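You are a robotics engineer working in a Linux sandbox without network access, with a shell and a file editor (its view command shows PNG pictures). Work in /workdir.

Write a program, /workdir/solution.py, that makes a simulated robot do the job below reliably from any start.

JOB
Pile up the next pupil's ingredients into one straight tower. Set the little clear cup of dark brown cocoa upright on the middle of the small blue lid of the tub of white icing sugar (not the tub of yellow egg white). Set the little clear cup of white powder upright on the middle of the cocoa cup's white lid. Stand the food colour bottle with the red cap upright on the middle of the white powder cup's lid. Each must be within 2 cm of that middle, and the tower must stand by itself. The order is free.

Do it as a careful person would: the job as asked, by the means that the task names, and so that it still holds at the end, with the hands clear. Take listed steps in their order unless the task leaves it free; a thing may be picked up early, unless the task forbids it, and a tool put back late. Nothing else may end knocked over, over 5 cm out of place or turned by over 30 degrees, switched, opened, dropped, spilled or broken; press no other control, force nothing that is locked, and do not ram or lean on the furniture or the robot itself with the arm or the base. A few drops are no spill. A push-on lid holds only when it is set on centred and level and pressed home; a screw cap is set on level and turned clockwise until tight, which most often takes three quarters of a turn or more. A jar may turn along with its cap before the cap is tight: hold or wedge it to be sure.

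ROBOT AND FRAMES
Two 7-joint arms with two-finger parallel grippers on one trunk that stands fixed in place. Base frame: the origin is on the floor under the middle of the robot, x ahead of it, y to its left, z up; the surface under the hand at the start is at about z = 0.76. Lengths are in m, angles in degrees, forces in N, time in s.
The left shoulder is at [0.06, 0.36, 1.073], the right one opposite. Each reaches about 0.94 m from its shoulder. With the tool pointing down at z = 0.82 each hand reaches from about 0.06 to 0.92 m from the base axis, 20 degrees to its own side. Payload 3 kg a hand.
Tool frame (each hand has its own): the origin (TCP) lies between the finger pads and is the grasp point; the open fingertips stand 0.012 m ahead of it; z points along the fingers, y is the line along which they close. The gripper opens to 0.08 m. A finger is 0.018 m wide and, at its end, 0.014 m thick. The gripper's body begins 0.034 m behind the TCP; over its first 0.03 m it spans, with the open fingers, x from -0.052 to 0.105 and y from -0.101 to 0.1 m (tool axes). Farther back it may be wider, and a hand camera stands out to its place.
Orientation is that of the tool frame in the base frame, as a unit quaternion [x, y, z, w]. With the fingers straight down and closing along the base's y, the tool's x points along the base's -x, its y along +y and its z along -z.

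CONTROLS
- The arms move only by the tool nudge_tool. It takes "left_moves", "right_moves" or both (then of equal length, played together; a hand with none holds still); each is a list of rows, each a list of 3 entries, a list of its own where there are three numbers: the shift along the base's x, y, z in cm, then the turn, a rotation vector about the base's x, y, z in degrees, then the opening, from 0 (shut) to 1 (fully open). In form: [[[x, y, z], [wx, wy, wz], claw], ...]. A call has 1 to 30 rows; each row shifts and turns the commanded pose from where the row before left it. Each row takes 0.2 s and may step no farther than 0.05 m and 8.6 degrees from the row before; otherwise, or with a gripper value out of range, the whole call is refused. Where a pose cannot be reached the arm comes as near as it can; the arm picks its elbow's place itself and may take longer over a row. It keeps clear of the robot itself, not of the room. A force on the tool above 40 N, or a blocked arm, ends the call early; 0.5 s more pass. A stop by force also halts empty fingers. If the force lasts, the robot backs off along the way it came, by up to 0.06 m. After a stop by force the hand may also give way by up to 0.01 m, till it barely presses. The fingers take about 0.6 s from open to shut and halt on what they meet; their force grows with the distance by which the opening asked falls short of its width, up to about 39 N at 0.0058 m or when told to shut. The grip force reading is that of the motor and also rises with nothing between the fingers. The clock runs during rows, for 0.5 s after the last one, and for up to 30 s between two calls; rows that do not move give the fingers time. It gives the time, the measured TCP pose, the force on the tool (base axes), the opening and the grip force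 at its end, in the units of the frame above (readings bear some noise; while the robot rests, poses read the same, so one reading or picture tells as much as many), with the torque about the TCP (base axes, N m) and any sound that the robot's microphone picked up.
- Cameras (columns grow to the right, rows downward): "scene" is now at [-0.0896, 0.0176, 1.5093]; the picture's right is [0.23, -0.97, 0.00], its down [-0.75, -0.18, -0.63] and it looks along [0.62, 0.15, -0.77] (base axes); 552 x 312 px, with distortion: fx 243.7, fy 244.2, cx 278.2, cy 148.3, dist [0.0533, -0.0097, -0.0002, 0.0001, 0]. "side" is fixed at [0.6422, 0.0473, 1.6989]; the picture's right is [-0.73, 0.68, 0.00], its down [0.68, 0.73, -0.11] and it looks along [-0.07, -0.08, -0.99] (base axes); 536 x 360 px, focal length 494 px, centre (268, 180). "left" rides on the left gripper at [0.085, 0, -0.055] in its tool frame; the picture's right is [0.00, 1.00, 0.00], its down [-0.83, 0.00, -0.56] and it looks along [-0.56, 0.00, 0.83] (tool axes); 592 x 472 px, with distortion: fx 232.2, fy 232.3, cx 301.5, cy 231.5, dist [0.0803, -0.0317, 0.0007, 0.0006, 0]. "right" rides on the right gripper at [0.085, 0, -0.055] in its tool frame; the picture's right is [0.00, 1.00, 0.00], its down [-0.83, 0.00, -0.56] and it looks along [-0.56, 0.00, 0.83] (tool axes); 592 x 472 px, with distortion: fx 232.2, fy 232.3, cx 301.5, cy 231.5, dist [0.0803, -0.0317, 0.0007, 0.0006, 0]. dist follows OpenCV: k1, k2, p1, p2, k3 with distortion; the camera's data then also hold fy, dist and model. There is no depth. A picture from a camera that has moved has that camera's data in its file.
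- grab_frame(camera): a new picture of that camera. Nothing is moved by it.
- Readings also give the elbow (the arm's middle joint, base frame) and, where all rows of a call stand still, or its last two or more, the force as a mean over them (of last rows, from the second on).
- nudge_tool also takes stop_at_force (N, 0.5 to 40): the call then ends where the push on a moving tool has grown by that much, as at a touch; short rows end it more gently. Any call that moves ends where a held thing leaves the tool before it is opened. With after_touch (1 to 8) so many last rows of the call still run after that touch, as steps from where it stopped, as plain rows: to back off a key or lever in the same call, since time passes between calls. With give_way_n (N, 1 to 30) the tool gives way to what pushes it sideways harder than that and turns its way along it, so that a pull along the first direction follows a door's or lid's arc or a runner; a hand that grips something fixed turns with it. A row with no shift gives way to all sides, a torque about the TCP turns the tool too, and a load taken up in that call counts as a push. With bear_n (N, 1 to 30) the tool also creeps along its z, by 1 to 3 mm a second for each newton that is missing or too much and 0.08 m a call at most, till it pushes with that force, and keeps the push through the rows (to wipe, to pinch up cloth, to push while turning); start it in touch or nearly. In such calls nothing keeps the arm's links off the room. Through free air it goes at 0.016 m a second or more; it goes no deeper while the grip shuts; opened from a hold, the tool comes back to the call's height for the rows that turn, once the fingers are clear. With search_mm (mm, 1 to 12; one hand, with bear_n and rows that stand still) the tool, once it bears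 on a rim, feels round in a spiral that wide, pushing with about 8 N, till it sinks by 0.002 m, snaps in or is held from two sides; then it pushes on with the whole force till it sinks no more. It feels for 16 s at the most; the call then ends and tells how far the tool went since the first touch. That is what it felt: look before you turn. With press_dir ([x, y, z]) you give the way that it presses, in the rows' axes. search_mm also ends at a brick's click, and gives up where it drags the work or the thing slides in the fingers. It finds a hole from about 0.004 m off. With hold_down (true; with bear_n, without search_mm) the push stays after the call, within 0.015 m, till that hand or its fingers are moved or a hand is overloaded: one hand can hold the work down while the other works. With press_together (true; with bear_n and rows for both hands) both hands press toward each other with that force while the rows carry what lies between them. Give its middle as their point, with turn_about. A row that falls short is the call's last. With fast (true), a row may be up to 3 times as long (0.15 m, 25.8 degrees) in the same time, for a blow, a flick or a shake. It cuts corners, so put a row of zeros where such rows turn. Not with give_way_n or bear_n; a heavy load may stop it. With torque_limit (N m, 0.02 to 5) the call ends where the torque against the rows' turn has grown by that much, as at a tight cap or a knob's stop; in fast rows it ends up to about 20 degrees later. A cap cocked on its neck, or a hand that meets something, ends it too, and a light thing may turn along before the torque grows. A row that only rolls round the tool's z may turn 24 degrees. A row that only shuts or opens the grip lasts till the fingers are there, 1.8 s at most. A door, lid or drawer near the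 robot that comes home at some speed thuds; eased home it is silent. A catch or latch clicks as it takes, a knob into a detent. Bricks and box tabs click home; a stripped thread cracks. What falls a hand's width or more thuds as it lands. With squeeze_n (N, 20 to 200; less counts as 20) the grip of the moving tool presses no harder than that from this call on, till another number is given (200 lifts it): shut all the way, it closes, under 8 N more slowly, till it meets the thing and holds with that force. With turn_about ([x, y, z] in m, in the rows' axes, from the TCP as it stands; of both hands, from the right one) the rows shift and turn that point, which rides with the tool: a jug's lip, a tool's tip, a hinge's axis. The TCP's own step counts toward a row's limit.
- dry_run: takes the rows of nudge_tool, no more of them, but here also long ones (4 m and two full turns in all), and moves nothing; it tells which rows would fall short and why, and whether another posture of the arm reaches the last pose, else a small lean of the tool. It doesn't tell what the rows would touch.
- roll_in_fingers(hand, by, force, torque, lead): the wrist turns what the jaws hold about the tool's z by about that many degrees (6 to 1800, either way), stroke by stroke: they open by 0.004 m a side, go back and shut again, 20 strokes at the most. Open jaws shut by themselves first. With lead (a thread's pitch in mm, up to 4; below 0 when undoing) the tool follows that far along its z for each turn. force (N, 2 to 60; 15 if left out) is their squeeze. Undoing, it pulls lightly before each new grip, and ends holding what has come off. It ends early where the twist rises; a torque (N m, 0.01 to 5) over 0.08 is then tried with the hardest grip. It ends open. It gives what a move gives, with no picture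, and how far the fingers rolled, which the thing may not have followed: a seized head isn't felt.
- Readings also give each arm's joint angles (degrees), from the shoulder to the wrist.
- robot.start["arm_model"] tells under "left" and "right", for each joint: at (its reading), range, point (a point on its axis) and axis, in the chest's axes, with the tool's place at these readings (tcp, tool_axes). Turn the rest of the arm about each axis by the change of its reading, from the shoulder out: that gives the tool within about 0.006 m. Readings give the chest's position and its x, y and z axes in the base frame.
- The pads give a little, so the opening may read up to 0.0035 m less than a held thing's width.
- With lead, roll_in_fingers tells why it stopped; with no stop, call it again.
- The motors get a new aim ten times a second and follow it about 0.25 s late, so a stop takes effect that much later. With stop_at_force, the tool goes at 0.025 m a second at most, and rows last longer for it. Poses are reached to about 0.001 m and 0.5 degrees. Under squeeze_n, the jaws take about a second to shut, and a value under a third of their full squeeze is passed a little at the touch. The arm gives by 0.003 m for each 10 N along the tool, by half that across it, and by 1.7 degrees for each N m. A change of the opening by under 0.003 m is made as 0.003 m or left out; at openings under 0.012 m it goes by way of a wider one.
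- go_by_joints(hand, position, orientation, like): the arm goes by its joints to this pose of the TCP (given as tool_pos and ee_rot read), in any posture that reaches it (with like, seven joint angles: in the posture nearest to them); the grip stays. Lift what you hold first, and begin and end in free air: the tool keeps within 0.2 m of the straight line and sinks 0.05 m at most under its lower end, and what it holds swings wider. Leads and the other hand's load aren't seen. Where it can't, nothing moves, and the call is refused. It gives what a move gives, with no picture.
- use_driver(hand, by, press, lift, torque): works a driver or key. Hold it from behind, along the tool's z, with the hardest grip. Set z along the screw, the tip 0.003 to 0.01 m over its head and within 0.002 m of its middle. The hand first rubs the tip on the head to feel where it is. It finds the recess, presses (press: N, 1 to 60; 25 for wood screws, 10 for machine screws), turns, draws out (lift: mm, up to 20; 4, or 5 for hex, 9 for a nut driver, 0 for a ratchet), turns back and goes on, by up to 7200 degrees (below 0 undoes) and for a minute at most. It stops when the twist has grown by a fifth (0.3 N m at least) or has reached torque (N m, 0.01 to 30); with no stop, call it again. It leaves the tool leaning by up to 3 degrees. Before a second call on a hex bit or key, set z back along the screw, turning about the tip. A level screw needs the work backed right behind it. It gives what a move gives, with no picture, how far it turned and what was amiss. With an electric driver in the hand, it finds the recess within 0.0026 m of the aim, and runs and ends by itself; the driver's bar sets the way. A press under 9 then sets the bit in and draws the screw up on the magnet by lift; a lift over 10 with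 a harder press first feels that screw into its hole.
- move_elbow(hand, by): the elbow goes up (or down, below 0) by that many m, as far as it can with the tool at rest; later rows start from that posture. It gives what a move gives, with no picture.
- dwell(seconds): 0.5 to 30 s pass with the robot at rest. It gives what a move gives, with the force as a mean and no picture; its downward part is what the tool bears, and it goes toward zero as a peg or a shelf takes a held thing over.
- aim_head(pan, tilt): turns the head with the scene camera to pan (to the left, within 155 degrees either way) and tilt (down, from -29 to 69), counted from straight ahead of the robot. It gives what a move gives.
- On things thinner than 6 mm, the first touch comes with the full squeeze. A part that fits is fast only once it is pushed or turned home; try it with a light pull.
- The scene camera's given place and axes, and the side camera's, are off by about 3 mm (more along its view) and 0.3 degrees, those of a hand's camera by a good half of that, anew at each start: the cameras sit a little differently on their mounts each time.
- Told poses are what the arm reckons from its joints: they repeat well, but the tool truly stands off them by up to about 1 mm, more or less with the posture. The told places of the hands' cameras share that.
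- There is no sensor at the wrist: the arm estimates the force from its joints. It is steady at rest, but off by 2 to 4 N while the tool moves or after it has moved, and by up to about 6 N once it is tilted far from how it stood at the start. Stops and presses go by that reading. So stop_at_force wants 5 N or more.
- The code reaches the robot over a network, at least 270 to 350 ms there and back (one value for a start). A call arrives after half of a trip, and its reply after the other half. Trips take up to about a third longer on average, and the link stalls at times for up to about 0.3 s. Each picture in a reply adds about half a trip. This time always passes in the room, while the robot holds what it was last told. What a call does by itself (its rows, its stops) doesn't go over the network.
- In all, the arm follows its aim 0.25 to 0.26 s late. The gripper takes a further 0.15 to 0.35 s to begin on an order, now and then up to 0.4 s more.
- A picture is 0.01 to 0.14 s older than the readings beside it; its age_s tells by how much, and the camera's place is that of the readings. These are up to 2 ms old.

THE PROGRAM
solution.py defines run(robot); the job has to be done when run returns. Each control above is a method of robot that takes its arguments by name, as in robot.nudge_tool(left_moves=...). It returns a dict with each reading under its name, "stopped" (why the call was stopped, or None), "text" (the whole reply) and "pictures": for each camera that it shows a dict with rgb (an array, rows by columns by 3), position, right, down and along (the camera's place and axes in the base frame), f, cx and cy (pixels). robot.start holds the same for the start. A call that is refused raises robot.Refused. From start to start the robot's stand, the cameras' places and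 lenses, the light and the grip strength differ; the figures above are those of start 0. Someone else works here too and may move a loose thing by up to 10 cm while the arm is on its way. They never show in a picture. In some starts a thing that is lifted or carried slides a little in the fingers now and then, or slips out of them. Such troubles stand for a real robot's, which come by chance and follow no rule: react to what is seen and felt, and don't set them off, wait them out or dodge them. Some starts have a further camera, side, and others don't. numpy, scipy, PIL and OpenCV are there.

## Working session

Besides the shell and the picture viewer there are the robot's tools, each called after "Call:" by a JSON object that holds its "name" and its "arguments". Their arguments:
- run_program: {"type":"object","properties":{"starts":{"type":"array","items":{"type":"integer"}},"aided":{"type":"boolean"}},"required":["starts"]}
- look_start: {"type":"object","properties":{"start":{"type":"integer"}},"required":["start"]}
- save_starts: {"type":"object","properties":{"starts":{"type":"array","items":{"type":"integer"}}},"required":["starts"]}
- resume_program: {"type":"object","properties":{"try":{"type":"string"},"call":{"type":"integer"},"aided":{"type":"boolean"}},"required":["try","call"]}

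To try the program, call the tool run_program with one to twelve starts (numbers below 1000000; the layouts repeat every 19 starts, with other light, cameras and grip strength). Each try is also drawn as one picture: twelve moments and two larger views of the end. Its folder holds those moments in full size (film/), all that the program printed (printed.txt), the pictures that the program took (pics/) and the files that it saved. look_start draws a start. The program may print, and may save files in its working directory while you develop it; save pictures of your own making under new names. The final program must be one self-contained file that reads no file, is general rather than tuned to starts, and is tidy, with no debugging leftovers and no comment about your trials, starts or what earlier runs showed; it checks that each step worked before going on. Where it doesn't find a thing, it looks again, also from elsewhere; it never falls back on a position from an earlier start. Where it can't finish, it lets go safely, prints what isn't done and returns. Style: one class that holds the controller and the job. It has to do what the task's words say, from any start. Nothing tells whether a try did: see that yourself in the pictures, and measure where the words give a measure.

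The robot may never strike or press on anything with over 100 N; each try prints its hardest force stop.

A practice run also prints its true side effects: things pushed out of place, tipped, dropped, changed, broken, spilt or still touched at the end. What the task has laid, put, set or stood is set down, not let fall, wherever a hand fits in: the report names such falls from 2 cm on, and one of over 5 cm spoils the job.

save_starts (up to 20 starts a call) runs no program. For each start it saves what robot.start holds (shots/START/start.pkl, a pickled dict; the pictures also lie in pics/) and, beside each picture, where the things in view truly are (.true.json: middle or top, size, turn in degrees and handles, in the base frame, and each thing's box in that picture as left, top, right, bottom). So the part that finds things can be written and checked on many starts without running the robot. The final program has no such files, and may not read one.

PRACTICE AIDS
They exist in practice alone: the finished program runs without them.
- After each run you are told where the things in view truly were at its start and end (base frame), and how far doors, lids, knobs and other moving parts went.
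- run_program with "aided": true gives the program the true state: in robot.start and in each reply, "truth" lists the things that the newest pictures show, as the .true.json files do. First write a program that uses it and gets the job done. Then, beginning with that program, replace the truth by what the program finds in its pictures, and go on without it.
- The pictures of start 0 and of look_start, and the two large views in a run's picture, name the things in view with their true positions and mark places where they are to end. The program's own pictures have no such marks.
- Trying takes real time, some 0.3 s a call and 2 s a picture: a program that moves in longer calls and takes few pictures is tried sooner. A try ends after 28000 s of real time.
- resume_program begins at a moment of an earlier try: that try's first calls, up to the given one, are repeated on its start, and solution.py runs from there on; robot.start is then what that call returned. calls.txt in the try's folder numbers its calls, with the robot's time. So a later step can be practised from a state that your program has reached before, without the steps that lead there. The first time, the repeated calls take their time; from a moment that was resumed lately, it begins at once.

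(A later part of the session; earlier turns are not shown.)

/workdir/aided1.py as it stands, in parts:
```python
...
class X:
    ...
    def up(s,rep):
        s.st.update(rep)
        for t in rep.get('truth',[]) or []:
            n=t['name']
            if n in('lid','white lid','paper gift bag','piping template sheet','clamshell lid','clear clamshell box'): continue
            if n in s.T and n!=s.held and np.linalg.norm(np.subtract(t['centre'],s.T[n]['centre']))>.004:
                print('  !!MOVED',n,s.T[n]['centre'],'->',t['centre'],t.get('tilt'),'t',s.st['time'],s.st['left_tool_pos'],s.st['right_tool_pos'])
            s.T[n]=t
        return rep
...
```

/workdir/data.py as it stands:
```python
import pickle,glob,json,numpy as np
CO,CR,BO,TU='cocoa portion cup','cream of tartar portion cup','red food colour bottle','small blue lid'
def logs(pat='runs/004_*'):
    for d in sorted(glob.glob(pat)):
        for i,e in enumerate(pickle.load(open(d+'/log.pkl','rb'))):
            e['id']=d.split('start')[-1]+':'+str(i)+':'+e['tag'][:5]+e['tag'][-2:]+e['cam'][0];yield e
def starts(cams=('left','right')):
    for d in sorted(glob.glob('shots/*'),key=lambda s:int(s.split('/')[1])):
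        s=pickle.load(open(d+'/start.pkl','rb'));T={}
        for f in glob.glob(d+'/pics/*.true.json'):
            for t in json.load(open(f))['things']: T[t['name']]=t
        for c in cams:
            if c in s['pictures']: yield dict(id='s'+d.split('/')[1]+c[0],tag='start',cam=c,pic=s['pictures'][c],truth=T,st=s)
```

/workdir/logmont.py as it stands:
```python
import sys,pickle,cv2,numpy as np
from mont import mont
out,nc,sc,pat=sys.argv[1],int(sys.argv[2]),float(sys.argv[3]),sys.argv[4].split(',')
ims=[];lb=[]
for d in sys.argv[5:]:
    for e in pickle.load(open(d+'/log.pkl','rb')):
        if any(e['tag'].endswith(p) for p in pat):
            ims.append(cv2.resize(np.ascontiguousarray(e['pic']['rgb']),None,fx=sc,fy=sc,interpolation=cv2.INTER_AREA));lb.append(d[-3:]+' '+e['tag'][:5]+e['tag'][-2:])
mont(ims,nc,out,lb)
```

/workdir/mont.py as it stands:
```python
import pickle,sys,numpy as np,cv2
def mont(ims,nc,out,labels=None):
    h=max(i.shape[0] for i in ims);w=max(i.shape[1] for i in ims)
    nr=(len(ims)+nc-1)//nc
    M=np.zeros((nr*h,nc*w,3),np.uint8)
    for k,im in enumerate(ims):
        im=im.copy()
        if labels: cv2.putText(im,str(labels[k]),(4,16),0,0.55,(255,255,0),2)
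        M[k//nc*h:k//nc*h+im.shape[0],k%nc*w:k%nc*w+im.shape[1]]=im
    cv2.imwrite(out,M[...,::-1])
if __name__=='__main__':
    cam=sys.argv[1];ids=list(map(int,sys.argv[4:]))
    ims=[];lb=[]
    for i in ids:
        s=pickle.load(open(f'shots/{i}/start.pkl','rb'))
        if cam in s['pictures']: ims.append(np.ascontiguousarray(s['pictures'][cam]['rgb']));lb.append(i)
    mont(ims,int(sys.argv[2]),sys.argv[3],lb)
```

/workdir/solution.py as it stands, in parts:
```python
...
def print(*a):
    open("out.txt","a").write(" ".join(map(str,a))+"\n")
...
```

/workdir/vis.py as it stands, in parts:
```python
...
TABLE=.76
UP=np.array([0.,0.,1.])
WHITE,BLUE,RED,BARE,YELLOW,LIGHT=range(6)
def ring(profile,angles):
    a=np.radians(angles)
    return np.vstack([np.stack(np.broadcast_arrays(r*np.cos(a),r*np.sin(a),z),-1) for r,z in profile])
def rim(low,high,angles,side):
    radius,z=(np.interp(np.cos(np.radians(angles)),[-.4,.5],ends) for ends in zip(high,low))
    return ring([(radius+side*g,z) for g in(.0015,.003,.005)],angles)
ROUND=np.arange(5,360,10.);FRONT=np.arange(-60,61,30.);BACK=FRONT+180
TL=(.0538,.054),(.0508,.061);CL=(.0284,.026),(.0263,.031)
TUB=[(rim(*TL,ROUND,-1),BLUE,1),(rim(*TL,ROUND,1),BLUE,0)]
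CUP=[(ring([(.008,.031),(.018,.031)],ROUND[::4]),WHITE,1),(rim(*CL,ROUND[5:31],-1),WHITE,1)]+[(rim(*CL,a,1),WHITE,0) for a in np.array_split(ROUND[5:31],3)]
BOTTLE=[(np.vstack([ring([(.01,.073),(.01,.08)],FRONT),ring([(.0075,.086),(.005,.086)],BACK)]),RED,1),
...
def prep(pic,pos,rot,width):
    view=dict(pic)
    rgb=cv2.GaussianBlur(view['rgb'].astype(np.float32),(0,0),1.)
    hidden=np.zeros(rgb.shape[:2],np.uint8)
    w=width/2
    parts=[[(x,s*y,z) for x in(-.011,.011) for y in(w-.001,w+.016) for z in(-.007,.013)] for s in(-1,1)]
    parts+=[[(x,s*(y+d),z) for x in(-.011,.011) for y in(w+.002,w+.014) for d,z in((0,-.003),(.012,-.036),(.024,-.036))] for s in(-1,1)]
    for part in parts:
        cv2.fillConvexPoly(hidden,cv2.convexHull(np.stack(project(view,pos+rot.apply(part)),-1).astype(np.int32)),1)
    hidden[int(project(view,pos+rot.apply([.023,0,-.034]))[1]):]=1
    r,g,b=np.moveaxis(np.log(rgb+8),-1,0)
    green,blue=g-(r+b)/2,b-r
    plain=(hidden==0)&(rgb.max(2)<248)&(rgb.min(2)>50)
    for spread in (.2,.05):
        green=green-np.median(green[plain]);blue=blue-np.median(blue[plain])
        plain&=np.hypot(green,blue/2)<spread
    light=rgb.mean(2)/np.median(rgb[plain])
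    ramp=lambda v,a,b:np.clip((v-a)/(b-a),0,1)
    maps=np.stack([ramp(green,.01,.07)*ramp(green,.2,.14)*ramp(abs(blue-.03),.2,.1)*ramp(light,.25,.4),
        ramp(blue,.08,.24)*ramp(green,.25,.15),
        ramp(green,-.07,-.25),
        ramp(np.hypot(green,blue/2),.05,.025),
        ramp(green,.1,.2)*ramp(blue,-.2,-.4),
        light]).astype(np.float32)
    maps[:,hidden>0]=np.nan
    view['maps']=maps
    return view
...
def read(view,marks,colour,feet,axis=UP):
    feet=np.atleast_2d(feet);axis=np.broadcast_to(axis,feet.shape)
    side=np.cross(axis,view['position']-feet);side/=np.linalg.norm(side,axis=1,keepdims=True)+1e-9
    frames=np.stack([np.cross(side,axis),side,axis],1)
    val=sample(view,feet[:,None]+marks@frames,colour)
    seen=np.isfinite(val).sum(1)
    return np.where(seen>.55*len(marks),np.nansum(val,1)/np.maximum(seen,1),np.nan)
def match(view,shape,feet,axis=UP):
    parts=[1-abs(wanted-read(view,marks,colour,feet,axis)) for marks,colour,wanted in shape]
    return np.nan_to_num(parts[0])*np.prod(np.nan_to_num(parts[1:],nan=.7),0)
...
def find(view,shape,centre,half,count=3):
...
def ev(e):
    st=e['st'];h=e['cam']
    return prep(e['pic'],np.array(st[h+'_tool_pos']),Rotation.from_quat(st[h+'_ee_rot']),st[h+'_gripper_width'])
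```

```bash
cd /workdir && python - <<'E'
s=open('vis.py').read()
s=s.replace("WHITE,BLUE,RED,BARE,YELLOW,LIGHT=range(6)","WHITE,BLUE,RED,BARE,YELLOW,LIGHT,OPEN=range(7)")
s=s.replace("    maps[:,hidden>0]","    maps=np.concatenate([maps,np.maximum(maps[BARE],maps[BLUE])[None]])\n    maps[:,hidden>0]")
s=s.replace("TUB=[(rim(*TL,ROUND,-1),BLUE,1),(rim(*TL,ROUND,1),BLUE,0)]","TUB=[(rim(*TL,ROUND,-1),BLUE,1),(rim(*TL,ROUND,1),BLUE,0),(ring([(.045,.015),(.045,.03)],FRONT),YELLOW,0)]")
s=s.replace("for a in np.array_split(ROUND[5:31],3)]","for a in np.array_split(ROUND[5:31],3)]+[(ring([(.04,.03),(.05,.03)],ROUND[5:31]),OPEN,1)]")
open('vis.py','w').write(s)
E
python z3.py | cut -c1-330 | grep -v "'bot', " ; cat > z7.py <<'E'
from data import *;from vis import *
import collections
o=collections.defaultdict(list)
for e in list(logs())+list(starts()):
    if e['tag'][-2:] in(':F',':I',':H'): continue
    v=ev(e);T=e['truth']
    for k in (CO,CR):
        if k not in T or T[k]['foot_top_z'][0]>.765: continue
        f=find(v,CUP,[*T[k]['centre'][:2],TABLE],.012,1)
        if not f or f[0][0]<.3: continue
        p=f[0][1];d=v['position']-p;el=np.degrees(np.arctan2(d[2],np.hypot(*d[:2])))
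        w=np.min([read(v,ring([(.021,z)],np.arange(-45,46,15.)),LIGHT,p)[0] for z in(.002,.005,.008,.011)])
        lid=read(v,CUP[0][0],LIGHT,p)[0];around=read(v,ring([(.05,0),(.06,0)],np.arange(-90,91,15.)),LIGHT,p)[0]
        o[int(el//5*5),k[:2]].append((w/lid,w/around))
for k in sorted(o):
    a=np.array(o[k]);print(k,len(a),np.nanmin(a,0).round(2),np.nanmedian(a,0).round(2),np.nanmax(a,0).round(2))
E
python z7.py
```

```text
0.22080817336127873
('cup', ':A') 16 score med 0.77 err mean [ 0.6 -1. ] max [3.  4.4] worst [(0.66, '102:10:cream:Ar'), (0.72, '104:10:cream:Ar')]
('cup', ':B') 16 score med 0.95 err mean [ 0.1 -0.6] max [4.6 4. ] worst [(0.7, '102:11:cream:Br'), (0.88, '105:11:cream:Br')]
('cup', ':D') 16 score med 0.67 err mean [-0.2 -0.2] max [11.  4.] worst [(0.0, '101:12:cream:Dr MISS 0.05'), (0.0, '105:12:cream:Dr MISS 0.02')]
('cup', 'low') 16 score med 0.55 err mean [2.5 0.3] max [6.6 3.6] worst [(0.4, '102:1:lowowr'), (0.4, '105:1:lowowr')]
('cup', 'other') 30 score med 0.56 err mean [-0.4 -1.6] max [4. 6.] worst [(0.0, '100:6:cocoa:Hl MISS 0.00'), (0.0, '101:6:cocoa:Hl MISS 0.00')]
('cup', 'start') 73 score med 0.58 err mean [ 0.9 -1.3] max [16.   9.6] worst [(0.23, 's12l'), (0.3, 's2r')]
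('cup', 'survey') 16 score med 0.55 err mean [ 1.  -0.3] max [4. 3.] worst [(0.45, '105:0:surveeyr'), (0.48, '105:0:surveeyr')]
('tub', ':H') 24 score med 0.75 err mean [ 0.2 -0.9] max [2. 4.] worst [(0.66, '102:14:cream:Hr'), (0.67, '102:22:red f:Hr')]
('tub', ':K') 24 score med 0.71 err mean [ 0.2 -1. ] max [2.4 3.6] worst [(0.67, '102:16:cream:Kr'), (0.67, '102:24:red f:Kr')]
('tub', ':L') 24 score med 0.72 err mean [ 0.1 -1.1] max [2.4 4.4] worst [(0.68, '102:17:cream:Lr'), (0.69, '102:25:red f:Lr')]
('tub', 'low') 8 score med 0.98 err mean [ 0.3 -0.4] max [1.6 2.6] worst [(0.89, '102:1:lowowr'), (0.95, '106:1:lowowr')]
('tub', 'other') 30 score med 0.77 err mean [ 0.3 -0.4] max [2.6 3.6] worst [(0.73, '102:18:red f:Ar'), (0.74, '100:19:red f:Br')]
('tub', 'start') 35 score med 0.97 err mean [ 0.2 -1.3] max [5. 6.] worst [(0.9, 's6l'), (0.92, 's2r')]
('tub', 'survey') 8 score med 0.96 err mean [-0.2 -0.7] max [2. 3.] worst [(0.91, '102:0:surveeyr'), (0.95, '105:0:surveeyr')]
tub [(0.67, 's13r', [1.12, 0.37], 0.63), (0.54, 's1r', [0.5, 0.08], 0.79), (0.54, '107:2:cocoa:Al', [0.55, 0.02], 0.72), (0.53, '103:2:cocoa:Al', [0.55, 0.02], 0.72), (0.52, 's16r', [0.55, 0.07], 0.77), (0.5, 's14r', [0.61, 0.08], 0.86), (0.5, 's13r', [1.09, 0.35], 0.67), (0.49, 's6r', [1.07, 0.13], 0.61), (0.49, 's18l', [1.02, 
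cup [(0.34, '106:11:cream:Br', [0.96, 0.03], 0.76), (0.32, 's12l', [0.75, -0.09], 0.83), (0.32, '104:19:red f:Br', [0.87, -0.34], 0.92), (0.31, '104:2:cocoa:Al', [1.11, 0.02], 0.9), (0.3, '106:14:cream:Hr', [0.99, 0.23], 0.49), (0.3, '103:8:cocoa:Kl', [0.62, -0.21], 0.86), (0.3, '102:19:red f:Br', [0.93, -0.35], 0.88), (0.29, 's
bot [(0.29, '106:22:red f:Hr', [0.69, 0.1], 0.48), (0.29, '103:34:red f:Hr', [0.7, 0.03], 0.53), (0.29, '102:22:red f:Hr', [0.71, 0.1], 0.56), (0.28, '105:22:red f:Hr', [0.75, 0.09], 0.44), (0.28, '100:22:red f:Hr', [0.64, 0.11], 0.54), (0.27, '101:22:red f:Hr', [0.74, 0.1], 0.57), (0.26, '107:22:red f:Hr', [0.69, 0.04], 0.53), 
(25, 'co') 1 [0.43 0.47] [0.43 0.47] [0.43 0.47]
(25, 'cr') 4 [0.5  0.53] [0.53 0.57] [0.56 0.6 ]
(30, 'co') 9 [0.33 0.37] [0.36 0.4 ] [0.41 0.46]
(30, 'cr') 12 [0.53 0.58] [0.59 0.64] [0.62 0.67]
(35, 'co') 13 [0.37 0.41] [0.42 0.46] [1.1  0.72]
(35, 'cr') 21 [0.55 0.59] [0.62 0.66] [1.77 1.02]
(40, 'co') 18 [0.45 0.49] [0.51 0.54] [1.39 0.78]
(40, 'cr') 32 [0.6  0.64] [0.66 0.69] [1.36 0.88]
(45, 'co') 12 [0.5  0.54] [0.54 0.57] [0.58 0.63]
(45, 'cr') 8 [0.61 0.65] [0.68 0.72] [0.75 0.78]
(50, 'co') 15 [0.51 0.56] [0.57 0.61] [0.68 0.71]
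(50, 'cr') 14 [0.61 0.66] [0.7  0.73] [0.82 0.83]
(55, 'co') 9 [0.57 0.61] [0.61 0.65] [0.69 0.74]
(55, 'cr') 8 [0.67 0.72] [0.69 0.75] [0.72 0.76]
```

```bash
cd /workdir && ls runs/004_start100/film; grep -E "^(touch|grip|near) " runs/004_start10[0-4]/printed.txt | cut -c1-200 | head -50; python - <<'E'
import cv2
from mont import mont
a=cv2.imread('/workdir/shots/0/pics/000_side.png')[...,::-1];b=cv2.imread('/workdir/shots/0/pics/000_scene.png')[...,::-1]
mont([cv2.resize(a,None,fx=1.8,fy=1.8,interpolation=cv2.INTER_CUBIC),cv2.resize(b,None,fx=1.8,fy=1.8,interpolation=cv2.INTER_CUBIC)],2,'v/a.png')
E
```

```text
00_0s.png
01_13s.png
02_23s.png
03_28s.png
04_39s.png
05_49s.png
06_63s.png
07_74s.png
08_84s.png
09_90s.png
10_101s.png
11_109s.png
runs/004_start100/printed.txt:grip l 21.1 [0.7001, 0.1003, 0.7774] F [0.5, 1.7, -0.7] w 0.0495 18.5 rel [-0. -0. -3.] tilt 0 foot 0.76 
runs/004_start100/printed.txt:near l 30.2 [0.5195, 0.0509, 0.845] F [-0.2, 1.3, -0.2] w 0.0493 18.0 rel [ 1.  0. -3.] tilt 0 foot 0.828 
runs/004_start100/printed.txt:touch l 34.2 [0.5197, 0.051, 0.8359] F [-1.0, 2.0, -0.5] w 0.0493 17.3 rel [ 0.  0. -3.] tilt 0 foot 0.819 stopped in row 12 (left hand): the force on the tool changed by
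runs/004_start100/printed.txt:grip r 55.9 [0.7199, -0.0498, 0.7777] F [-0.3, 0.0, -0.5] w 0.0493 18.0 rel [ 0. -0. -4.] tilt 0 foot 0.76 
runs/004_start100/printed.txt:near r 64.7 [0.5202, 0.0492, 0.8754] F [-2.2, 0.1, -0.7] w 0.0493 17.0 rel [ 1. -0. -3.] tilt 0 foot 0.858 
runs/004_start100/printed.txt:touch r 68.6 [0.5194, 0.0496, 0.8666] F [-1.4, 0.2, 1.1] w 0.0493 17.7 rel [ 1. -1. -4.] tilt 0 foot 0.849 stopped in row 12 (right hand): the force on the tool changed b
runs/004_start100/printed.txt:grip r 88.1 [0.5501, -0.1203, 0.8393] F [-0.3, 0.9, 0.4] w 0.0194 18.0 rel [ -0.   0. -37.] tilt 0 foot 0.76 
runs/004_start100/printed.txt:near r 96.7 [0.5194, 0.05, 0.9656] F [-1.2, 0.1, -0.6] w 0.0194 17.5 rel [  1.   0. -38.] tilt 0 foot 0.886 
runs/004_start100/printed.txt:touch r 100.5 [0.5201, 0.0506, 0.959] F [-0.4, 0.5, 1.2] w 0.0194 18.1 rel [  1.   0. -38.] tilt 0 foot 0.879 stopped in row 11 (right hand): the force on the tool change
runs/004_start101/printed.txt:grip l 23.2 [0.7994, 0.1001, 0.7784] F [-0.2, 0.4, 2.4] w 0.0494 18.5 rel [ 1. -0. -4.] tilt 0 foot 0.76 
runs/004_start101/printed.txt:near l 32.1 [0.6189, 0.0508, 0.8471] F [-1.3, 2.0, 0.8] w 0.0494 18.3 rel [ 0. -1. -4.] tilt 0 foot 0.829 
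runs/004_start101/printed.txt:touch l 36.7 [0.6198, 0.051, 0.837] F [0.0, 0.4, 0.2] w 0.0494 17.6 rel [ 0.  0. -4.] tilt 0 foot 0.819 stopped in row 16 (left hand): the force on the tool changed by as
runs/004_start101/printed.txt:grip r 59.9 [0.8192, -0.0506, 0.7781] F [-0.4, -0.2, 0.9] w 0.0498 18.5 rel [ 1. -0. -4.] tilt 0 foot 0.76 
runs/004_start101/printed.txt:near r 68.4 [0.6183, 0.0492, 0.8753] F [-0.2, 0.0, 1.8] w 0.0498 18.2 rel [ 2.  1. -4.] tilt 0 foot 0.857 
runs/004_start101/printed.txt:touch r 72.3 [0.6187, 0.0488, 0.8675] F [2.6, 1.0, 2.2] w 0.0498 18.2 rel [ 1.  0. -5.] tilt 0 foot 0.849 stopped in row 13 (right hand): the force on the tool changed by
runs/004_start101/printed.txt:grip r 91.0 [0.6494, -0.1205, 0.8392] F [0.7, 1.7, 1.7] w 0.0194 19.2 rel [  1.   1. -37.] tilt 0 foot 0.76 
runs/004_start101/printed.txt:near r 99.3 [0.6182, 0.0492, 0.9647] F [0.3, 0.9, 1.2] w 0.0194 19.0 rel [  1.  -0. -38.] tilt 0 foot 0.886 
runs/004_start101/printed.txt:touch r 103.0 [0.6186, 0.0495, 0.9588] F [-0.1, 0.8, 3.1] w 0.0194 18.5 rel [  0.   1. -38.] tilt 0 foot 0.88 stopped in row 11 (right hand): the force on the tool change
runs/004_start102/printed.txt:grip l 22.9 [0.7501, 0.1005, 0.778] F [-0.1, -0.2, 0.0] w 0.0495 17.0 rel [-0. -1. -4.] tilt 0 foot 0.76 
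runs/004_start102/printed.txt:near l 31.9 [0.5699, 0.0509, 0.8455] F [0.0, -2.0, -0.9] w 0.0495 16.5 rel [ 0.  0. -4.] tilt 0 foot 0.827 
runs/004_start102/printed.txt:touch l 35.4 [0.5698, 0.0505, 0.8368] F [-0.9, -0.4, 0.1] w 0.0495 16.9 rel [ 0. -1. -4.] tilt 0 foot 0.819 stopped in row 11 (left hand): the force on the tool changed b
runs/004_start102/printed.txt:grip r 58.1 [0.7708, -0.0506, 0.7784] F [-1.4, 0.9, 0.0] w 0.0499 17.2 rel [-1. -0. -4.] tilt 0 foot 0.76 
runs/004_start102/printed.txt:near r 67.0 [0.5715, 0.0494, 0.8763] F [-0.1, 0.8, 0.2] w 0.0499 16.8 rel [-1. -0. -4.] tilt 0 foot 0.858 
runs/004_start102/printed.txt:touch r 71.0 [0.5719, 0.0497, 0.8675] F [-0.5, 1.1, 0.8] w 0.0499 16.8 rel [-1. -1. -5.] tilt 0 foot 0.849 stopped in row 13 (right hand): the force on the tool changed b
runs/004_start102/printed.txt:grip r 92.4 [0.5996, -0.121, 0.8398] F [0.9, 1.6, -0.2] w 0.0192 17.3 rel [  0.   1. -38.] tilt 0 foot 0.76 
runs/004_start102/printed.txt:near r 101.0 [0.5695, 0.0479, 0.9658] F [-1.3, 0.4, 0.2] w 0.0192 17.5 rel [  0.   0. -38.] tilt 0 foot 0.886 
runs/004_start102/printed.txt:touch r 104.8 [0.5703, 0.0489, 0.9593] F [0.2, 1.4, 1.6] w 0.0192 17.8 rel [  1.   0. -38.] tilt 0 foot 0.88 stopped in row 12 (right hand): the force on the tool changed
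runs/004_start103/printed.txt:grip l 21.8 [0.7499, 0.0497, 0.7785] F [0.4, -2.9, 0.7] w 0.0498 17.8 rel [ 0.  0. -4.] tilt 0 foot 0.76 
runs/004_start103/printed.txt:near l 30.1 [0.5702, 0.0005, 0.8454] F [0.5, -2.0, -0.1] w 0.0498 18.7 rel [-0.  0. -4.] tilt 0 foot 0.827 
runs/004_start103/printed.txt:touch l 34.0 [0.5699, -0.0005, 0.8372] F [0.3, -1.3, -0.7] w 0.0498 17.9 rel [ 0. -0. -4.] tilt 0 foot 0.819 stopped in row 13 (left hand): the force on the tool changed 
runs/004_start103/printed.txt:grip r 55.6 [0.769, -0.0996, 0.7786] F [-0.1, 1.8, 1.0] w 0.0495 19.1 rel [ 1.  1. -5.] tilt 0 foot 0.76 
runs/004_start103/printed.txt:near r 63.7 [0.5685, 0.0003, 0.8767] F [0.0, 0.8, -0.7] w 0.0495 17.9 rel [ 0.  1. -5.] tilt 0 foot 0.858 
runs/004_start103/printed.txt:touch r 67.4 [0.5688, 0.0002, 0.8678] F [0.4, 2.8, 0.9] w 0.0495 18.8 rel [ 0. -0. -5.] tilt 0 foot 0.849 stopped in row 12 (right hand): the force on the tool changed by
runs/004_start103/printed.txt:grip r 85.9 [0.6003, -0.1709, 0.8395] F [-0.2, 2.1, 0.2] w 0.0192 17.4 rel [ -0.   1. -37.] tilt 0 foot 0.76 
runs/004_start103/printed.txt:grip r 103.5 [0.6021, -0.1741, 0.8393] F [0.7, 0.2, -0.1] w 0.0192 18.8 rel [ -0.   0. -37.] tilt 0 foot 0.76 
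runs/004_start103/printed.txt:grip r 121.6 [0.6025, -0.178, 0.8394] F [0.8, 3.2, 0.6] w 0.0192 18.6 rel [ -1.   0. -37.] tilt 0 foot 0.76 
runs/004_start103/printed.txt:near r 129.8 [0.571, 0.0006, 0.9655] F [-1.6, 2.9, 0.5] w 0.0192 18.5 rel [  0.  -1. -37.] tilt 0 foot 0.886 
runs/004_start103/printed.txt:touch r 133.3 [0.5707, 0.0003, 0.959] F [-0.9, 1.2, 2.7] w 0.0192 18.4 rel [ -1.  -0. -38.] tilt 0 foot 0.88 stopped in row 11 (right hand): the force on the tool changed
runs/004_start104/printed.txt:grip l 22.1 [0.7003, 0.1005, 0.7778] F [0.3, 0.8, 1.4] w 0.0492 17.8 rel [-0.  1. -4.] tilt 0 foot 0.76 
runs/004_start104/printed.txt:near l 31.3 [0.5201, 0.0502, 0.8448] F [-0.5, 0.3, 1.8] w 0.0492 17.9 rel [-0. -0. -4.] tilt 0 foot 0.827 
runs/004_start104/printed.txt:touch l 35.1 [0.5204, 0.0506, 0.8362] F [-0.7, 0.4, 3.5] w 0.0492 17.5 rel [-0.  0. -3.] tilt 0 foot 0.819 stopped in row 12 (left hand): the force on the tool changed by
runs/004_start104/printed.txt:grip r 57.9 [0.7192, -0.0504, 0.7783] F [-0.9, -2.1, 0.1] w 0.0496 18.5 rel [ 1.  0. -4.] tilt 0 foot 0.76 
runs/004_start104/printed.txt:near r 66.7 [0.5185, 0.0495, 0.8758] F [0.1, -1.4, -0.5] w 0.0496 18.7 rel [ 1.  1. -4.] tilt 0 foot 0.858 
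runs/004_start104/printed.txt:touch r 70.7 [0.5184, 0.0495, 0.8674] F [0.9, -1.0, 0.3] w 0.0496 18.0 rel [ 1.  1. -4.] tilt 0 foot 0.849 stopped in row 12 (right hand): the force on the tool changed b
runs/004_start104/printed.txt:grip r 90.1 [0.5503, -0.1203, 0.8397] F [0.4, -0.4, 1.1] w 0.0192 18.9 rel [ -0.   0. -38.] tilt 0 foot 0.76 
runs/004_start104/printed.txt:near r 98.6 [0.5205, 0.0495, 0.9795] F [-0.2, -1.2, 1.0] w 0.0188 17.3 rel [ -0.  -1. -51.] tilt 0 foot 0.886 
runs/004_start104/printed.txt:touch r 102.5 [0.5208, 0.0501, 0.9731] F [0.6, -0.5, 2.1] w 0.0188 17.0 rel [ -1.  -0. -52.] tilt 0 foot 0.88 stopped in row 12 (right hand): the force on the tool change
```

View /workdir/v/a.png

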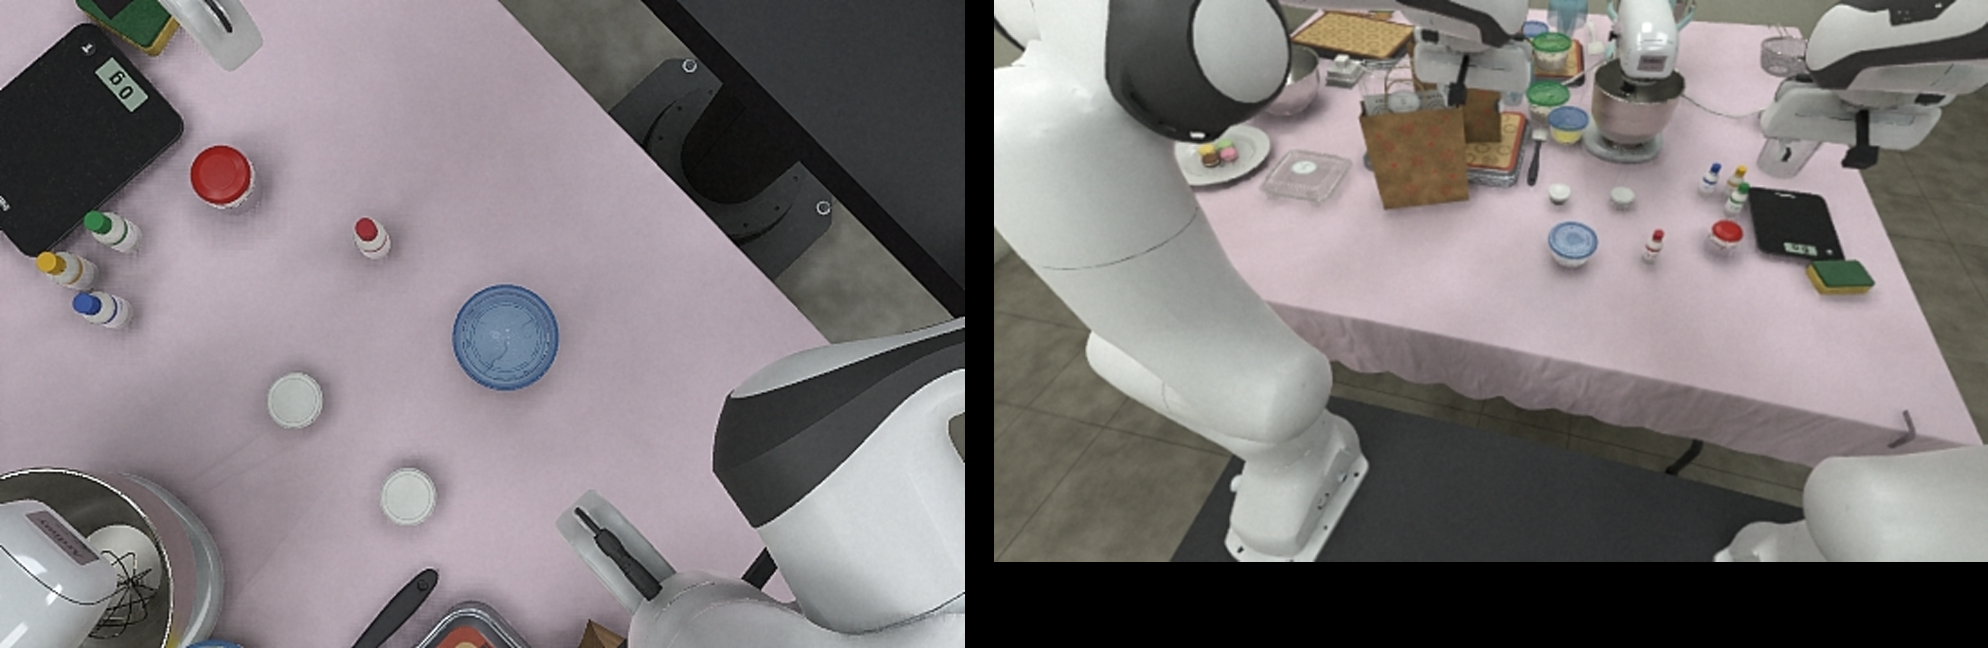

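View /workdir/runs/004_start100/film.png

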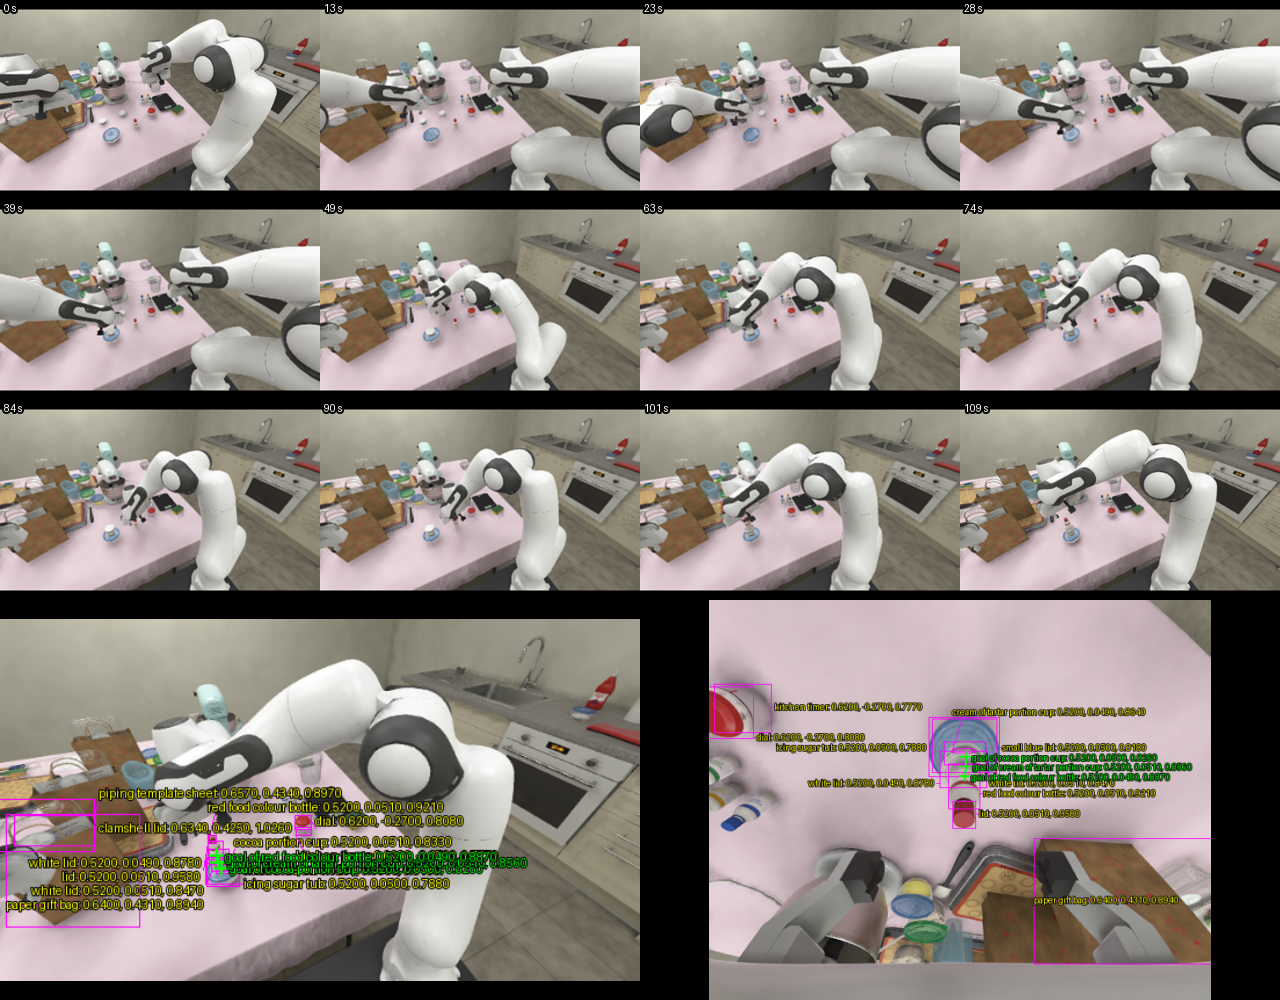

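```bash
cd /workdir && cat > z8.py <<'E'
from data import *;from vis import *
print('levels')
for e in logs():
    if e['tag'][-2:] not in(':L',): continue
    v=ev(e);T=e['truth'];tub=find(v,TUB,[*T[TU]['centre'][:2],TABLE],.03,1)[0][1]
    row=[]
    for sh,z,n in((CUP,.819,CO),(CUP,.849,CR),(BOTTLE,.8795,BO),(BOTTLE,.849,BO),(BOTTLE,.819,BO)):
        f=find(v,sh,[*tub[:2],z],.028,1)
        row.append('%.2f (%3.0f %3.0f)'%(f[0][0],*((f[0][1]-tub)[:2]-np.subtract(T[n]['centre'],T[TU]['centre'])[:2]).clip(-.099,.099)*1000) if f else ' '*14)
    print(e['id'].ljust(18),*row,sep=' | ')
print('held')
for e in logs():
    if e['tag'][:3]!='red' or e['tag'][-1] not in 'DFHI': continue
    v=ev(e);T=e['truth'];p=np.array(e['st']['right_tool_pos']);true=p[2]-T[BO]['foot_top_z'][0]
    if e['tag'][-1]=='D': 
        off=find(v,BOTTLE,[*p[:2],TABLE],.008,1)[0][1]-p;off[2]=0;print();print(e['id'],off.round(4),end=' ');continue
    hs=np.arange(.07,.11,.0005);s=match(v,BOTTLE,p+off-hs[:,None]*UP)
    print('| %s %.2f %.1f true %.1f w %.4f'%(e['tag'][-1],s.max(),hs[s.argmax()]*1000,true*1000,e['st']['right_gripper_width']),end=' ')
E
python z8.py; python logmont.py v/a.png 3 1.0 lying:A,lying:B runs/005_*
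```

```text
levels
100:9:cocoa:Ll     | 0.86 ( -0   0) | 0.65 (-99  99) |                |                |               
100:17:cream:Lr    | 0.15 ( 28  12) | 0.72 (  1   1) |                |                |               
100:25:red f:Lr    | 0.10 (-10  -6) | 0.15 (-14  -6) | 0.88 (  0   0) | 0.53 ( 25  12) | 0.05 ( 22   3)
101:9:cocoa:Ll     | 0.82 (  0   1) | 0.62 (-99  99) |                |                |               
101:17:cream:Lr    | 0.15 ( 32  13) | 0.79 (  1   0) |                |                |               
101:25:red f:Lr    | 0.11 ( -6  -1) | 0.14 (-15  -9) | 0.86 (  1   0) | 0.51 ( 26  10) | 0.05 ( 22   1)
102:9:cocoa:Ll     | 0.90 ( -0   1) | 0.63 (-99  99) |                |                |               
102:17:cream:Lr    | 0.13 ( 32  14) | 0.61 (  3   2) |                |                |               
102:25:red f:Lr    | 0.11 (-10  -5) | 0.15 (-14  -7) | 0.95 (  4   1) | 0.31 ( 29  13) | 0.02 ( 33  16)
103:9:cocoa:Ll     | 0.86 ( -1   1) | 0.66 (-99  99) |                |                |               
103:17:cream:Lr    | 0.16 ( 26  12) | 0.81 (  1   1) |                |                |               
103:37:red f:Lr    | 0.11 (-12  -4) | 0.16 (-17  -3) | 0.86 (  0   0) | 0.54 ( 26   9) | 0.05 ( 18  13)
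104:9:cocoa:Ll     | 0.16 ( -1   1) | 0.10 (-99  99) |                |                |               
104:17:cream:Lr    | 0.15 ( 26  13) | 0.74 (  1   0) |                |                |               
104:25:red f:Lr    | 0.11 ( -4  -1) | 0.14 (-15  -7) | 0.86 (  0   0) | 0.51 ( 25  12) | 0.05 ( 15  17)
105:9:cocoa:Ll     | 0.86 ( -1   0) | 0.64 (-99  99) |                |                |               
105:17:cream:Lr    | 0.13 ( 34  15) | 0.76 (  1   1) |                |                |               
105:25:red f:Lr    | 0.11 (-10  -4) | 0.14 (-16  -8) | 0.84 (  1   0) | 0.53 ( 26   9) | 0.03 ( 33  15)
106:9:cocoa:Ll     | 0.33 ( -1   1) | 0.27 (-99  99) |                |                |               
106:17:cream:Lr    | 0.16 ( 27  13) | 0.82 (  0   1) |                |                |               
106:25:red f:Lr    | 0.11 (-11  -5) | 0.15 (-15  -9) | 0.86 ( -1   1) | 0.58 ( 23  12) | 0.07 ( 12   3)
107:9:cocoa:Ll     | 0.84 ( -1   0) | 0.65 (-99  99) |                |                |               
107:17:cream:Lr    | 0.15 ( 27  13) | 0.72 (  2   1) |                |                |               
107:25:red f:Lr    | 0.11 (-12  -4) | 0.13 (-14  -5) | 0.89 (  1   0) | 0.43 ( 26   9) | 0.05 ( 22   0)
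held

100:20:red f:Dr [ 0.0006 -0.002   0.    ] | F 0.38 79.5 true 79.4 w 0.0194 | H 0.38 79.0 true 79.1 w 0.0194 | I 0.40 80.5 true 79.6 w 0.0194 
101:20:red f:Dr [-0.0006  0.      0.    ] | F 0.36 80.0 true 79.2 w 0.0194 | H 0.39 80.0 true 79.1 w 0.0194 | I 0.39 80.0 true 78.7 w 0.0194 
102:20:red f:Dr [0.0064 0.0034 0.    ] | F 0.42 80.0 true 80.1 w 0.0192 | H 0.42 80.0 true 79.3 w 0.0192 | I 0.42 80.0 true 79.8 w 0.0192 
103:20:red f:Dr [-0.0016  0.      0.    ] | F 0.36 79.5 true 79.2 w 0.0192 | H 0.00 70.0 true 169.7 w 0.0090 
103:26:red f:Dr [-0.0012 -0.0004  0.    ] | F 0.36 80.0 true 79.4 w 0.0192 | H 0.00 70.0 true 175.1 w 0.0008 
103:32:red f:Dr [-0.0016 -0.001   0.    ] | F 0.37 80.0 true 79.6 w 0.0192 | H 0.42 80.0 true 79.0 w 0.0192 | I 0.43 80.0 true 79.5 w 0.0192 
104:20:red f:Dr [0.     0.0004 0.    ] | F 0.35 93.5 true 93.6 w 0.0188 | H 0.42 93.5 true 93.3 w 0.0188 | I 0.44 92.5 true 93.5 w 0.0188 
105:20:red f:Dr [-0.0004 -0.0024  0.    ] | F 0.35 80.0 true 80.2 w 0.0192 | H 0.37 80.0 true 79.5 w 0.0192 | I 0.38 80.0 true 80.0 w 0.0192 
106:20:red f:Dr [-0.0026  0.0006  0.    ] | F 0.31 80.5 true 79.9 w 0.0194 | H 0.32 80.0 true 80.1 w 0.0194 | I 0.32 80.5 true 79.9 w 0.0194 
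107:20:red f:Dr [ 0.0014 -0.0006  0.    ] | F 0.40 80.0 true 79.2 w 0.0192 | H 0.42 80.0 true 79.8 w 0.0192 | I 0.39 79.5 true 80.1 w 0.0192 
```

View /workdir/v/a.png

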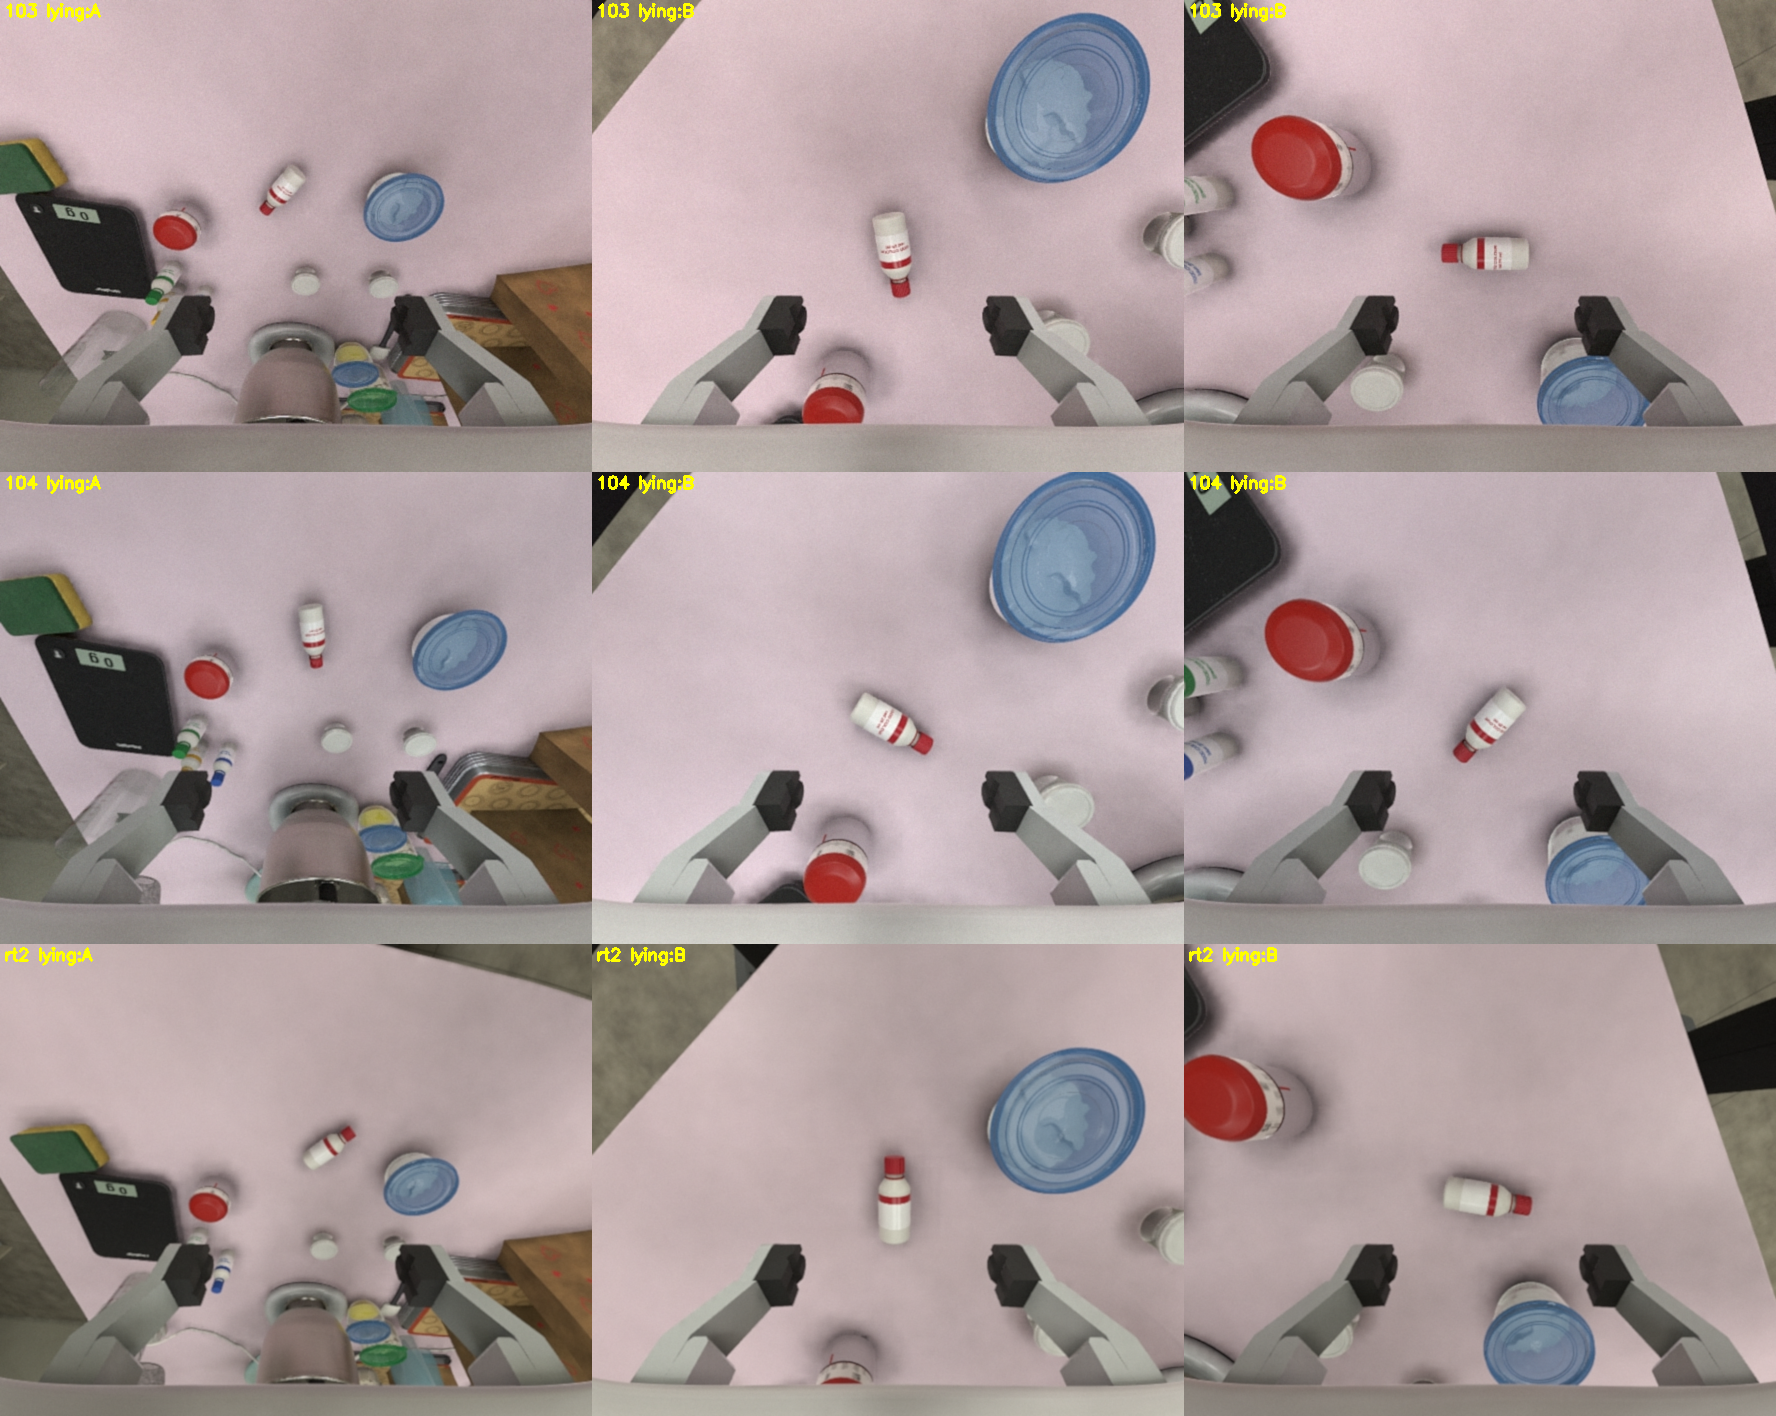

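```bash
cd /workdir && cat > z9.py <<'E'
from data import *;from vis import *;from mont import mont
ims=[];lb=[]
for e in logs('runs/004_start10[46]'):
    if e['tag'][:2]=='co' and e['tag'][-1] in 'LKA':
        v=ev(e);m=v['maps'];im=np.nan_to_num(np.dstack([m[RED]+m[WHITE]+m[YELLOW],m[WHITE]+m[YELLOW],m[BLUE]+m[WHITE]])+.2*m[BARE][...,None],nan=0)
        im=np.clip(im*255,0,255).astype(np.uint8)
        ims+=[np.ascontiguousarray(e['pic']['rgb']),im];lb+=[e['id']]*2
        print(e['id'],e['pic']['rgb'][205,300],e['pic']['rgb'][100,300],e['pic']['rgb'][100,100],e['pic']['rgb'][200,200])
mont([cv2.resize(i,None,fx=.75,fy=.75,interpolation=cv2.INTER_AREA) for i in ims],4,'v/a.png',lb)
E
python z9.py
```

```text
104:2:cocoa:Al [187 164 162] [236 207 205] [129 150 168] [226 199 198]
104:8:cocoa:Kl [164 182 196] [232 203 202] [254 222 221] [255 225 224]
104:9:cocoa:Ll [255 255 255] [255 240 238] [255 233 231] [255 233 231]
106:2:cocoa:Al [170 149 146] [219 193 190] [115 129 149] [221 194 189]
106:8:cocoa:Kl [201 196 181] [251 221 218] [255 227 223] [255 244 243]
106:9:cocoa:Ll [253 255 255] [255 228 224] [243 214 211] [251 220 219]
```

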